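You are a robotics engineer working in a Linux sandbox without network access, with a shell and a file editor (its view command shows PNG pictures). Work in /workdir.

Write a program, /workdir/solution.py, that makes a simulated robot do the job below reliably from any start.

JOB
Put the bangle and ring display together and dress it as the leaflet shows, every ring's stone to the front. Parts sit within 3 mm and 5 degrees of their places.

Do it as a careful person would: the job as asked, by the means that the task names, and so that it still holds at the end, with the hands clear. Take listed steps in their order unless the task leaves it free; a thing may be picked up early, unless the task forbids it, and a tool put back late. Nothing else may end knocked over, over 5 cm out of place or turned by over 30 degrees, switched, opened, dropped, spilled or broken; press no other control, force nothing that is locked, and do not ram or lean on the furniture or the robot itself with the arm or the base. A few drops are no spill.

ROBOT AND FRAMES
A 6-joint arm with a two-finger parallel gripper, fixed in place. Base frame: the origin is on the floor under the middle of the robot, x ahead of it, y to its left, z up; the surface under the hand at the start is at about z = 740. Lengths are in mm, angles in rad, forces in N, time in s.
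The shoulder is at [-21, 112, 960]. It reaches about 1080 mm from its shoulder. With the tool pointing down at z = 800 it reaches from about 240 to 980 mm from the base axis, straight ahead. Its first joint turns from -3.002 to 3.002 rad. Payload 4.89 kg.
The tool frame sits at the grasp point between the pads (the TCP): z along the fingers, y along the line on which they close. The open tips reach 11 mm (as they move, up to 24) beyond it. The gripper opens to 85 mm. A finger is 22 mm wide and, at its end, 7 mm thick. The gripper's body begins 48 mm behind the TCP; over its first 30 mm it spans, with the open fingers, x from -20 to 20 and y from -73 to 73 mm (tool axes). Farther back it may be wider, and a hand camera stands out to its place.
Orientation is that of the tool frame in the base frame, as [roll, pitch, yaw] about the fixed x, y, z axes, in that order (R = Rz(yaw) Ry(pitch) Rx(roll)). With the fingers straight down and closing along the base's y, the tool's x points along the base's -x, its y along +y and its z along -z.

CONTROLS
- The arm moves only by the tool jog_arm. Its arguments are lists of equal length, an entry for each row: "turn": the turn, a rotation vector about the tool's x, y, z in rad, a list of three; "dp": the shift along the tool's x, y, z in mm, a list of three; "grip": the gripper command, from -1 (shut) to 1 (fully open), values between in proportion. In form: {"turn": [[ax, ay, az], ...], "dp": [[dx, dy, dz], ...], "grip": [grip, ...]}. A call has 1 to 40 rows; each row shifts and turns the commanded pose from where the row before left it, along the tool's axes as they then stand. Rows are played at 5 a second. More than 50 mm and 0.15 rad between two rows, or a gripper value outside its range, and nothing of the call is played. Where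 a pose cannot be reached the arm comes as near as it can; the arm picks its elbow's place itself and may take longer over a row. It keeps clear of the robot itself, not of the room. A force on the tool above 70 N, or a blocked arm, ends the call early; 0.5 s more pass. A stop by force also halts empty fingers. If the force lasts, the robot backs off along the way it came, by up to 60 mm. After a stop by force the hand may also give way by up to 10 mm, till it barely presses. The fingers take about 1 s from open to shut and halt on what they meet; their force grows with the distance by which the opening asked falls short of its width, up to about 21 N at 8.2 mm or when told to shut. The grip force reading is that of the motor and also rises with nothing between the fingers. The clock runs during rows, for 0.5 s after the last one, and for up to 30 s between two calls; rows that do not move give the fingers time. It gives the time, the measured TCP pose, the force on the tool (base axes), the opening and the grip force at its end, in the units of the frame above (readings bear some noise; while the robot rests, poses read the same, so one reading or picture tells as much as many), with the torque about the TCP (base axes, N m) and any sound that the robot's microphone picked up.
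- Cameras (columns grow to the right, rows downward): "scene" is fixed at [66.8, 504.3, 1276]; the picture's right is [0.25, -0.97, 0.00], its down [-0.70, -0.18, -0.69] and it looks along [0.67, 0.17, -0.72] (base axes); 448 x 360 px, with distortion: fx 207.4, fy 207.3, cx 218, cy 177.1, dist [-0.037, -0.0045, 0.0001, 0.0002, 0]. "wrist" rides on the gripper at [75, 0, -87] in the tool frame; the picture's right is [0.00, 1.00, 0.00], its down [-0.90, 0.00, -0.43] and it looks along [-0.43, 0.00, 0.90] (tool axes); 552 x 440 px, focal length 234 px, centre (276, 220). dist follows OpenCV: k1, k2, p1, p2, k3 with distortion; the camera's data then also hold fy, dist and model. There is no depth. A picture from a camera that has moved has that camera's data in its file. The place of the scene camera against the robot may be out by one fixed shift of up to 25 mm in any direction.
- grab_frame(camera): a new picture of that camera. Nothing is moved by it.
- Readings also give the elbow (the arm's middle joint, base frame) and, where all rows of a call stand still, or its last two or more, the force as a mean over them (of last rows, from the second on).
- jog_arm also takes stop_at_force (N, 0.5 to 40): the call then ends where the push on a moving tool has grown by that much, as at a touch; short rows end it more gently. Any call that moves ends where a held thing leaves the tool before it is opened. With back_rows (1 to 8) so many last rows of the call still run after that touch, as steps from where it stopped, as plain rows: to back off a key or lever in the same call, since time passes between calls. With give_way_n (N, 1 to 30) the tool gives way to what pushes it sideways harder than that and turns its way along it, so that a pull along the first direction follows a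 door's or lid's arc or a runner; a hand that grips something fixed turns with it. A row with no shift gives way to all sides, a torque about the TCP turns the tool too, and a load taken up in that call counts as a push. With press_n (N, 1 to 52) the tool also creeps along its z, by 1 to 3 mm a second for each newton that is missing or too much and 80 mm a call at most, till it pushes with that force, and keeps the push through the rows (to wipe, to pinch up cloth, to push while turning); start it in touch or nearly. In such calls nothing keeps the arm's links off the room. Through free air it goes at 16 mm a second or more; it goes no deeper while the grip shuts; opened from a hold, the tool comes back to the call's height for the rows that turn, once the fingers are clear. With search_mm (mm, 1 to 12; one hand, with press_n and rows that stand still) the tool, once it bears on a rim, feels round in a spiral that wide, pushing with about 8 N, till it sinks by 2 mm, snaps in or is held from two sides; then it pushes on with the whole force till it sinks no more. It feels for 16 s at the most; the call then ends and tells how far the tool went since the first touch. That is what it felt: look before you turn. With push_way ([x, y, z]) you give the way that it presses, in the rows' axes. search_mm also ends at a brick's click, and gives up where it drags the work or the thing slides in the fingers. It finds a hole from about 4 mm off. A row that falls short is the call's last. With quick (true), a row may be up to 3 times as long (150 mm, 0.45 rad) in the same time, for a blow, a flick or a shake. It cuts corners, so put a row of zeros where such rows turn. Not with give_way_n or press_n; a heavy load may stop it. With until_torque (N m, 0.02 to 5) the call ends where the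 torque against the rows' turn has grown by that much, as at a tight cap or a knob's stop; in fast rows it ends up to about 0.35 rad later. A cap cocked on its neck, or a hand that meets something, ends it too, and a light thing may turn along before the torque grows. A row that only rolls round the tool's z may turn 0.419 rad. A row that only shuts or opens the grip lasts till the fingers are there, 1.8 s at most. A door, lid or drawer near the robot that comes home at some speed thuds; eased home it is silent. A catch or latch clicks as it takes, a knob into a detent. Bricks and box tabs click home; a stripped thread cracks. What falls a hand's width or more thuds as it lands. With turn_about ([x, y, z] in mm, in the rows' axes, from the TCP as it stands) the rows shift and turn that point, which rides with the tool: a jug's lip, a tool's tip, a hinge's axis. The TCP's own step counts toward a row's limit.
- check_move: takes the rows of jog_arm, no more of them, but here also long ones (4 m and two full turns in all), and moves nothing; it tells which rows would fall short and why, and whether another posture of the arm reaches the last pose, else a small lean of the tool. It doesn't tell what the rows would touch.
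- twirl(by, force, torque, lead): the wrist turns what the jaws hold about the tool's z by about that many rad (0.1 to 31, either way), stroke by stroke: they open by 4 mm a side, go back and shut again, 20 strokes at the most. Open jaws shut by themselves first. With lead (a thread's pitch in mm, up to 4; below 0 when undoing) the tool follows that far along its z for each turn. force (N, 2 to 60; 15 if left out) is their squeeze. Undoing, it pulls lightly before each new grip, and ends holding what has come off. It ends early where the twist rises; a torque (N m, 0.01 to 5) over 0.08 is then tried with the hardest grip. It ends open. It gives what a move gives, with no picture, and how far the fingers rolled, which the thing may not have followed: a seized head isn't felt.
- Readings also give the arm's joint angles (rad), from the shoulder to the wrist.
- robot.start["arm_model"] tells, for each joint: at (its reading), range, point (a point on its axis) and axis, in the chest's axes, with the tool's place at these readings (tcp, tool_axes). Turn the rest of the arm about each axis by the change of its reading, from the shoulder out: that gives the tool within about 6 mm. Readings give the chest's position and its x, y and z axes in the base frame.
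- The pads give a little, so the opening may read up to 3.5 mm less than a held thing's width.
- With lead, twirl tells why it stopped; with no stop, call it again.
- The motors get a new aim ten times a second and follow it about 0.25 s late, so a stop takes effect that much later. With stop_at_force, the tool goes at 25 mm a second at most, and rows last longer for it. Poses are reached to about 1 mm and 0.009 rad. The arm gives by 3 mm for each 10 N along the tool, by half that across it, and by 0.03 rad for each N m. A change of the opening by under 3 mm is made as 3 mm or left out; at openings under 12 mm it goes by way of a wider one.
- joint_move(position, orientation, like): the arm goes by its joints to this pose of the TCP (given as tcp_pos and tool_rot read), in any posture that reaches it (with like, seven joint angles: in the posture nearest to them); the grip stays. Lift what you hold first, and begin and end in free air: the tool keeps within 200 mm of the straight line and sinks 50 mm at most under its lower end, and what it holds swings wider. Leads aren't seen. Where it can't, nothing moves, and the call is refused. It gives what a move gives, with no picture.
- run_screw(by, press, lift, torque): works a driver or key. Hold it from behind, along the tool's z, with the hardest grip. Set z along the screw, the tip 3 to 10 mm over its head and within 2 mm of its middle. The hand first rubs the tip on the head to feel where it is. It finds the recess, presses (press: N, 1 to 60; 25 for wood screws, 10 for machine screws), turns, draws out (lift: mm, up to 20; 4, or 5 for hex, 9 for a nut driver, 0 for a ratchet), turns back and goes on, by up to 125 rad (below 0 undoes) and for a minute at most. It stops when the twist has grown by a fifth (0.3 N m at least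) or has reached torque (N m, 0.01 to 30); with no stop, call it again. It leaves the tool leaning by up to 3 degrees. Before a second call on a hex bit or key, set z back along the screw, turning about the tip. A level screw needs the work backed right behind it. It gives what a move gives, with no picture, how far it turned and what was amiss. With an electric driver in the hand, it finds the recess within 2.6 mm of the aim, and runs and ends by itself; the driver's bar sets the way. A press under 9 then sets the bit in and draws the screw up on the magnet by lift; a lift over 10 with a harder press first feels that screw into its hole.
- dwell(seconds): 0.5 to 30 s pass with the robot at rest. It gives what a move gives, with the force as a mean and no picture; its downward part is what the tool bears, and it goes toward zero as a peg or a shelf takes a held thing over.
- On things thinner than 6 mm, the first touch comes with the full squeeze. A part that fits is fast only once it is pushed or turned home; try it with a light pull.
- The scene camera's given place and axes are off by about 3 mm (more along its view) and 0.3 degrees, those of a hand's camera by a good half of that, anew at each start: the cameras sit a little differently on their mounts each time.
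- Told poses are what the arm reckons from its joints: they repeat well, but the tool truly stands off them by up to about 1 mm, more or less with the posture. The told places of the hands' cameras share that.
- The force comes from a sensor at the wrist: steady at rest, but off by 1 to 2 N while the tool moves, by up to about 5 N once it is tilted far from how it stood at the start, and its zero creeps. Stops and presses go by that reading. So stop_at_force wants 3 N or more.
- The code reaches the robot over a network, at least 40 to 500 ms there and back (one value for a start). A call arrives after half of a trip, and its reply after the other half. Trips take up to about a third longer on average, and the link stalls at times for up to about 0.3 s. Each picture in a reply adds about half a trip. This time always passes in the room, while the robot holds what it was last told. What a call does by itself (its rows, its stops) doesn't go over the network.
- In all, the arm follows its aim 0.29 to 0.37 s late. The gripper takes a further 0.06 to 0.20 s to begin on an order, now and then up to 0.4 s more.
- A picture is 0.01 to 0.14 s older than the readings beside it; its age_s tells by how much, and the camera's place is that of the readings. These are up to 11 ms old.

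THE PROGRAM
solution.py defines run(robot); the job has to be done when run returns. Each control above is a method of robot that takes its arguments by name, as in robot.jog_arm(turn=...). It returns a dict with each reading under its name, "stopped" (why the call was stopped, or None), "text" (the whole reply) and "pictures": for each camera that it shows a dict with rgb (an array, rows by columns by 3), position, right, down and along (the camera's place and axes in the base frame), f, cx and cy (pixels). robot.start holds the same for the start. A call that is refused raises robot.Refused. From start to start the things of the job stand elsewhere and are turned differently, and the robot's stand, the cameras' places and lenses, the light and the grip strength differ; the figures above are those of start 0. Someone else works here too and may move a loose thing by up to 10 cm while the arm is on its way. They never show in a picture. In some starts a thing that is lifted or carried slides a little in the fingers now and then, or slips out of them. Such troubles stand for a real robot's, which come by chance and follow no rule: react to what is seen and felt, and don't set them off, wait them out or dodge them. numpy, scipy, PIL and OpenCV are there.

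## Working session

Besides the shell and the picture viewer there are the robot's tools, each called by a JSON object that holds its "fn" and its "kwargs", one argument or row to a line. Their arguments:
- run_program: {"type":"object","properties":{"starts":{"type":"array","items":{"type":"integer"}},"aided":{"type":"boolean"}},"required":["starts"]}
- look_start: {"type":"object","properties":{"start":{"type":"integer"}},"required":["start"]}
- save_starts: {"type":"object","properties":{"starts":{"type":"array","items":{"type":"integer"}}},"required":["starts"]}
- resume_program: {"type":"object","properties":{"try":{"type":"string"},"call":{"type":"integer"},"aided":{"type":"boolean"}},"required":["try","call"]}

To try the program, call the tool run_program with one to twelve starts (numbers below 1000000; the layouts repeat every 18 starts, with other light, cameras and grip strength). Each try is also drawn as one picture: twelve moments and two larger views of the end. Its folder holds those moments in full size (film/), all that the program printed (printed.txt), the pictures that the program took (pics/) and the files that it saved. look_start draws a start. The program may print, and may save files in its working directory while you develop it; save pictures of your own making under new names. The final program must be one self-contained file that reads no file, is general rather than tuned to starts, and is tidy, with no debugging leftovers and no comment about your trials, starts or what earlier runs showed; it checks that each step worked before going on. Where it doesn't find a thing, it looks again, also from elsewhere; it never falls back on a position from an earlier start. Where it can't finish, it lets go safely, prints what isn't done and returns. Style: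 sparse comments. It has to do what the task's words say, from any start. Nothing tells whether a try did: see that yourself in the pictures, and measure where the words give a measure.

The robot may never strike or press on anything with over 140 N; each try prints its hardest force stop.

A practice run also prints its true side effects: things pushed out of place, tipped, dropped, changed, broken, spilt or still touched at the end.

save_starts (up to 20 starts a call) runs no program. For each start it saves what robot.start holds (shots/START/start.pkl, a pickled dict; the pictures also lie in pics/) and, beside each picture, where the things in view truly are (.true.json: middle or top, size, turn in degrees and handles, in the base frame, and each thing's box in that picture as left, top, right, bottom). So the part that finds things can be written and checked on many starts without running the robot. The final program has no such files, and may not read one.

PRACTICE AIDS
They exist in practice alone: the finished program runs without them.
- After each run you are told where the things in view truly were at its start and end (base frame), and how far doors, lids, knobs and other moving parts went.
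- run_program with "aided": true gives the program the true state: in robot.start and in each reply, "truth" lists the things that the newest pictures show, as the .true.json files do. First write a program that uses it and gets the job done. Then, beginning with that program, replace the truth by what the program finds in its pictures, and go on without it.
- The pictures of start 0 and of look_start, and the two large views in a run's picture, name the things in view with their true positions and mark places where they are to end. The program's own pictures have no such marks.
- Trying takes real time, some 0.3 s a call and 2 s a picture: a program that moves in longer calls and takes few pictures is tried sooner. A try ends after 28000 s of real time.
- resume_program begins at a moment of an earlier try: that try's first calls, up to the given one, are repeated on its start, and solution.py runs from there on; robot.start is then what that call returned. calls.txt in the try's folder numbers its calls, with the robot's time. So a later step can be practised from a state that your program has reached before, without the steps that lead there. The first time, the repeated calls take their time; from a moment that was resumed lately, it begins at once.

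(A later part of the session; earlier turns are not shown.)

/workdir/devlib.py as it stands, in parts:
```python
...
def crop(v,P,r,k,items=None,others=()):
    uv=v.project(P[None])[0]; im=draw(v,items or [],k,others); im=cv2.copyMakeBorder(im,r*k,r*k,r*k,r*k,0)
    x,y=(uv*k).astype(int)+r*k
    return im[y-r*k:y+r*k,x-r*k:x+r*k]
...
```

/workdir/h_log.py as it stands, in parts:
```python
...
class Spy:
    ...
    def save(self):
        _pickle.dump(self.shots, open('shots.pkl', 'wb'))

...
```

View /workdir/v/chk.png

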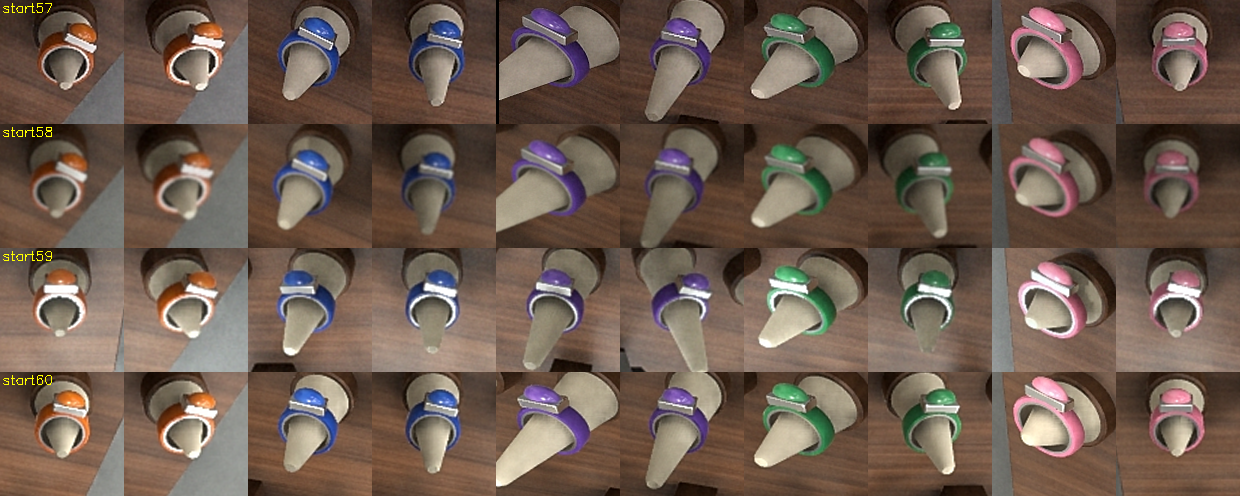

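{"fn": "run_program", "kwargs": {
  "starts": [61,62,63,64]
}}

```text
start 61: the program ran to its end; ended at 1895 s after 774 calls; force stops 0; side effects: none; picture: runs/045_start61/film.png
truly, at the start (base frame, mm): display board middle [289.0, 412.0, 761.0], turned 43.0 degrees; square post middle [227.0, 634.0, 754.0], turned 74.0 degrees; bangle bar middle [459.0, 721.0, 763.0], turned 24.0 degrees; jade bangle middle [649.0, 464.0, 747.0], turned -30.0 degrees; gilt bangle middle [667.0, 289.0, 747.0], turned 6.0 degrees; carnelian bangle middle [764.0, 351.0, 747.0], turned -44.0 degrees; lapis bangle middle [533.0, 412.0, 747.0], turned -46.0 degrees; short ring cone middle [-27.0, 652.0, 766.0], turned 63.0 degrees; orange enamel ring middle [461.0, 213.0, 744.0], turned 153.0 degrees; medium ring cone middle [185.0, 764.0, 774.0], turned -168.0 degrees; blue enamel ring middle [486.0, 487.0, 744.0], turned -100.0 degrees; tall ring cone middle [191.0, 522.0, 782.0], turned -20.0 degrees; purple enamel ring middle [544.0, 618.0, 744.0], turned 55.0 degrees; medium ring cone middle [253.0, 841.0, 774.0], turned 105.0 degrees; green enamel ring middle [404.0, 242.0, 744.0], turned -80.0 degrees; short ring cone middle [25.0, 769.0, 766.0], turned 64.0 degrees
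truly, at the end (base frame, mm): display board middle [280.0, 420.0, 761.0], turned 43.0 degrees; square post middle [246.0, 456.0, 830.0], turned -47.0 degrees; bangle bar middle [246.0, 456.0, 913.0], turned -137.0 degrees; jade bangle middle [175.0, 391.0, 903.0], turned 133.0 degrees; gilt bangle middle [206.0, 420.0, 902.0], turned -47.0 degrees; carnelian bangle middle [285.0, 493.0, 903.0], turned 133.0 degrees; lapis bangle middle [316.0, 521.0, 902.0], turned 133.0 degrees; short ring cone middle [232.0, 308.0, 796.0], turned 16.0 degrees; orange enamel ring middle [234.0, 305.0, 804.0], turned 43.0 degrees; medium ring cone middle [272.0, 347.0, 804.0], turned 25.0 degrees; blue enamel ring middle [274.0, 344.0, 810.0], turned 43.0 degrees; tall ring cone middle [313.0, 385.0, 812.0], turned -143.0 degrees; purple enamel ring middle [315.0, 382.0, 817.0], turned 43.0 degrees; medium ring cone middle [354.0, 423.0, 804.0], turned -77.0 degrees; green enamel ring middle [356.0, 420.0, 810.0], turned 42.0 degrees; short ring cone middle [395.0, 461.0, 796.0], turned 153.0 degrees
post: the arm was stopped: stopped in row 7: the held thing left the tool; the commanded pose is now the measured one
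bar: the arm was stopped: stopped in row 17: the held thing left the tool; the commanded pose is now the measured one
bar: the bar is not seen on the stand
gilt bangle: there is no free way for the arm
green bangle: the arm was stopped: a pose is out of reach
short cone: the arm was stopped: stopped in row 24: the held thing left the tool; the commanded pose is now the measured one
The display is built and dressed.

start 62: the program ran to its end; ended at 1120 s after 544 calls; force stops 0; side effects: none; picture: runs/045_start62/film.png
truly, at the start (base frame, mm): display board middle [500.0, 560.0, 761.0], turned 44.0 degrees; square post middle [331.0, 809.0, 754.0], turned 44.0 degrees; bangle bar middle [545.0, 897.0, 763.0], turned -27.0 degrees; jade bangle middle [704.0, 480.0, 747.0], turned -51.0 degrees; gilt bangle middle [757.0, 281.0, 747.0], turned -25.0 degrees; carnelian bangle middle [821.0, 370.0, 747.0], turned -38.0 degrees; lapis bangle middle [583.0, 425.0, 747.0], turned -56.0 degrees; short ring cone middle [279.0, 696.0, 766.0], turned 153.0 degrees; orange enamel ring middle [639.0, 359.0, 744.0], turned -42.0 degrees; medium ring cone middle [342.0, 711.0, 774.0], turned 40.0 degrees; blue enamel ring middle [512.0, 360.0, 744.0], turned -96.0 degrees; tall ring cone middle [390.0, 652.0, 782.0], turned 68.0 degrees; purple enamel ring middle [665.0, 546.0, 744.0], turned 28.0 degrees; medium ring cone middle [256.0, 550.0, 774.0], turned 94.0 degrees; green enamel ring middle [537.0, 251.0, 744.0], turned 24.0 degrees; short ring cone middle [153.0, 849.0, 766.0], turned -61.0 degrees
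truly, at the end (base frame, mm): display board middle [498.0, 560.0, 761.0], turned 44.0 degrees; square post middle [464.0, 596.0, 830.0], turned 44.0 degrees; bangle bar middle [464.0, 596.0, 913.0], turned -137.0 degrees; jade bangle middle [394.0, 529.0, 903.0], turned 133.0 degrees; gilt bangle middle [424.0, 558.0, 902.0], turned -47.0 degrees; carnelian bangle middle [503.0, 633.0, 903.0], turned -47.0 degrees; lapis bangle middle [535.0, 663.0, 903.0], turned -47.0 degrees; short ring cone middle [450.0, 447.0, 796.0], turned 46.0 degrees; orange enamel ring middle [453.0, 445.0, 804.0], turned 45.0 degrees; medium ring cone middle [491.0, 486.0, 804.0], turned -81.0 degrees; blue enamel ring middle [493.0, 483.0, 810.0], turned 42.0 degrees; tall ring cone middle [531.0, 524.0, 812.0], turned -53.0 degrees; purple enamel ring middle [533.0, 522.0, 816.0], turned 46.0 degrees; medium ring cone middle [572.0, 563.0, 804.0], turned -56.0 degrees; green enamel ring middle [575.0, 561.0, 810.0], turned 45.0 degrees; short ring cone middle [613.0, 602.0, 796.0], turned -92.0 degrees
The display is built and dressed.

start 63: the program ran to its end; ended at 1000 s after 536 calls; force stops 0; side effects: none; picture: runs/045_start63/film.png
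truly, at the start (base frame, mm): display board middle [301.0, 543.0, 761.0], turned -47.0 degrees; square post middle [160.0, 775.0, 754.0], turned 63.0 degrees; bangle bar middle [443.0, 764.0, 763.0], turned 116.0 degrees; jade bangle middle [572.0, 467.0, 747.0], turned -56.0 degrees; gilt bangle middle [592.0, 300.0, 747.0], turned -54.0 degrees; carnelian bangle middle [659.0, 378.0, 747.0], turned -35.0 degrees; lapis bangle middle [501.0, 379.0, 747.0], turned 158.0 degrees; short ring cone middle [37.0, 851.0, 766.0], turned -97.0 degrees; orange enamel ring middle [438.0, 156.0, 744.0], turned 176.0 degrees; medium ring cone middle [161.0, 881.0, 774.0], turned -35.0 degrees; blue enamel ring middle [285.0, 342.0, 744.0], turned -118.0 degrees; tall ring cone middle [88.0, 546.0, 782.0], turned -72.0 degrees; purple enamel ring middle [460.0, 599.0, 744.0], turned 19.0 degrees; medium ring cone middle [312.0, 895.0, 774.0], turned 24.0 degrees; green enamel ring middle [377.0, 330.0, 744.0], turned -45.0 degrees; short ring cone middle [406.0, 632.0, 766.0], turned 40.0 degrees
truly, at the end (base frame, mm): display board middle [301.0, 543.0, 761.0], turned -47.0 degrees; square post middle [338.0, 576.0, 830.0], turned 132.0 degrees; bangle bar middle [338.0, 577.0, 913.0], turned 132.0 degrees; jade bangle middle [273.0, 648.0, 902.0], turned -138.0 degrees; gilt bangle middle [301.0, 617.0, 902.0], turned 42.0 degrees; carnelian bangle middle [375.0, 536.0, 902.0], turned -137.0 degrees; lapis bangle middle [402.0, 506.0, 902.0], turned 42.0 degrees; short ring cone middle [341.0, 427.0, 796.0], turned -144.0 degrees; orange enamel ring middle [187.0, 590.0, 804.0], turned -47.0 degrees; medium ring cone middle [303.0, 468.0, 804.0], turned -97.0 degrees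; blue enamel ring middle [225.0, 549.0, 810.0], turned -47.0 degrees; tall ring cone middle [265.0, 510.0, 812.0], turned 121.0 degrees; purple enamel ring middle [263.0, 507.0, 817.0], turned -47.0 degrees; medium ring cone middle [227.0, 551.0, 804.0], turned 6.0 degrees; green enamel ring middle [300.0, 466.0, 810.0], turned -48.0 degrees; short ring cone middle [190.0, 592.0, 796.0], turned 158.0 degrees
gilt bangle: the fingers missed the gilt bangle
The display is built and dressed.

start 64: the program ran to its end; ended at 1143 s after 562 calls; force stops 0; side effects: none; picture: runs/045_start64/film.png
truly, at the start (base frame, mm): display board middle [357.0, 320.0, 761.0], turned -125.0 degrees; square post middle [234.0, 688.0, 754.0], turned 39.0 degrees; bangle bar middle [362.0, 748.0, 763.0], turned 138.0 degrees; jade bangle middle [694.0, 385.0, 747.0], turned -43.0 degrees; gilt bangle middle [690.0, 230.0, 747.0], turned -48.0 degrees; carnelian bangle middle [798.0, 288.0, 747.0], turned 2.0 degrees; lapis bangle middle [614.0, 309.0, 747.0], turned -33.0 degrees; short ring cone middle [447.0, 507.0, 766.0], turned -49.0 degrees; medium ring cone middle [170.0, 546.0, 774.0], turned 104.0 degrees; blue enamel ring middle [527.0, 252.0, 744.0], turned -6.0 degrees; tall ring cone middle [89.0, 634.0, 782.0], turned 50.0 degrees; purple enamel ring middle [584.0, 547.0, 744.0], turned 105.0 degrees; medium ring cone middle [266.0, 485.0, 774.0], turned -2.0 degrees; green enamel ring middle [557.0, 194.0, 744.0], turned -79.0 degrees; short ring cone middle [508.0, 522.0, 766.0], turned 111.0 degrees; pink enamel ring middle [523.0, 147.0, 744.0], turned -57.0 degrees
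truly, at the end (base frame, mm): display board middle [350.0, 321.0, 761.0], turned -124.0 degrees; square post middle [391.0, 292.0, 830.0], turned -34.0 degrees; bangle bar middle [391.0, 293.0, 913.0], turned 56.0 degrees; jade bangle middle [445.0, 373.0, 903.0], turned 145.0 degrees; gilt bangle middle [421.0, 337.0, 903.0], turned -34.0 degrees; carnelian bangle middle [361.0, 248.0, 902.0], turned 146.0 degrees; lapis bangle middle [336.0, 212.0, 902.0], turned 146.0 degrees; short ring cone middle [373.0, 440.0, 796.0], turned 6.0 degrees; orange enamel ring middle [370.0, 442.0, 804.0], turned -124.0 degrees; medium ring cone middle [279.0, 302.0, 804.0], turned -66.0 degrees; blue enamel ring middle [339.0, 396.0, 810.0], turned -124.0 degrees; tall ring cone middle [310.0, 348.0, 812.0], turned -135.0 degrees; purple enamel ring middle [308.0, 350.0, 816.0], turned -125.0 degrees; medium ring cone middle [342.0, 394.0, 804.0], turned 157.0 degrees; green enamel ring middle [276.0, 304.0, 810.0], turned -125.0 degrees; short ring cone middle [246.0, 256.0, 796.0], turned -41.0 degrees
green bangle: the arm was stopped: stopped in row 5: the held thing left the tool; the commanded pose is now the measured one
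The display is built and dressed.
```

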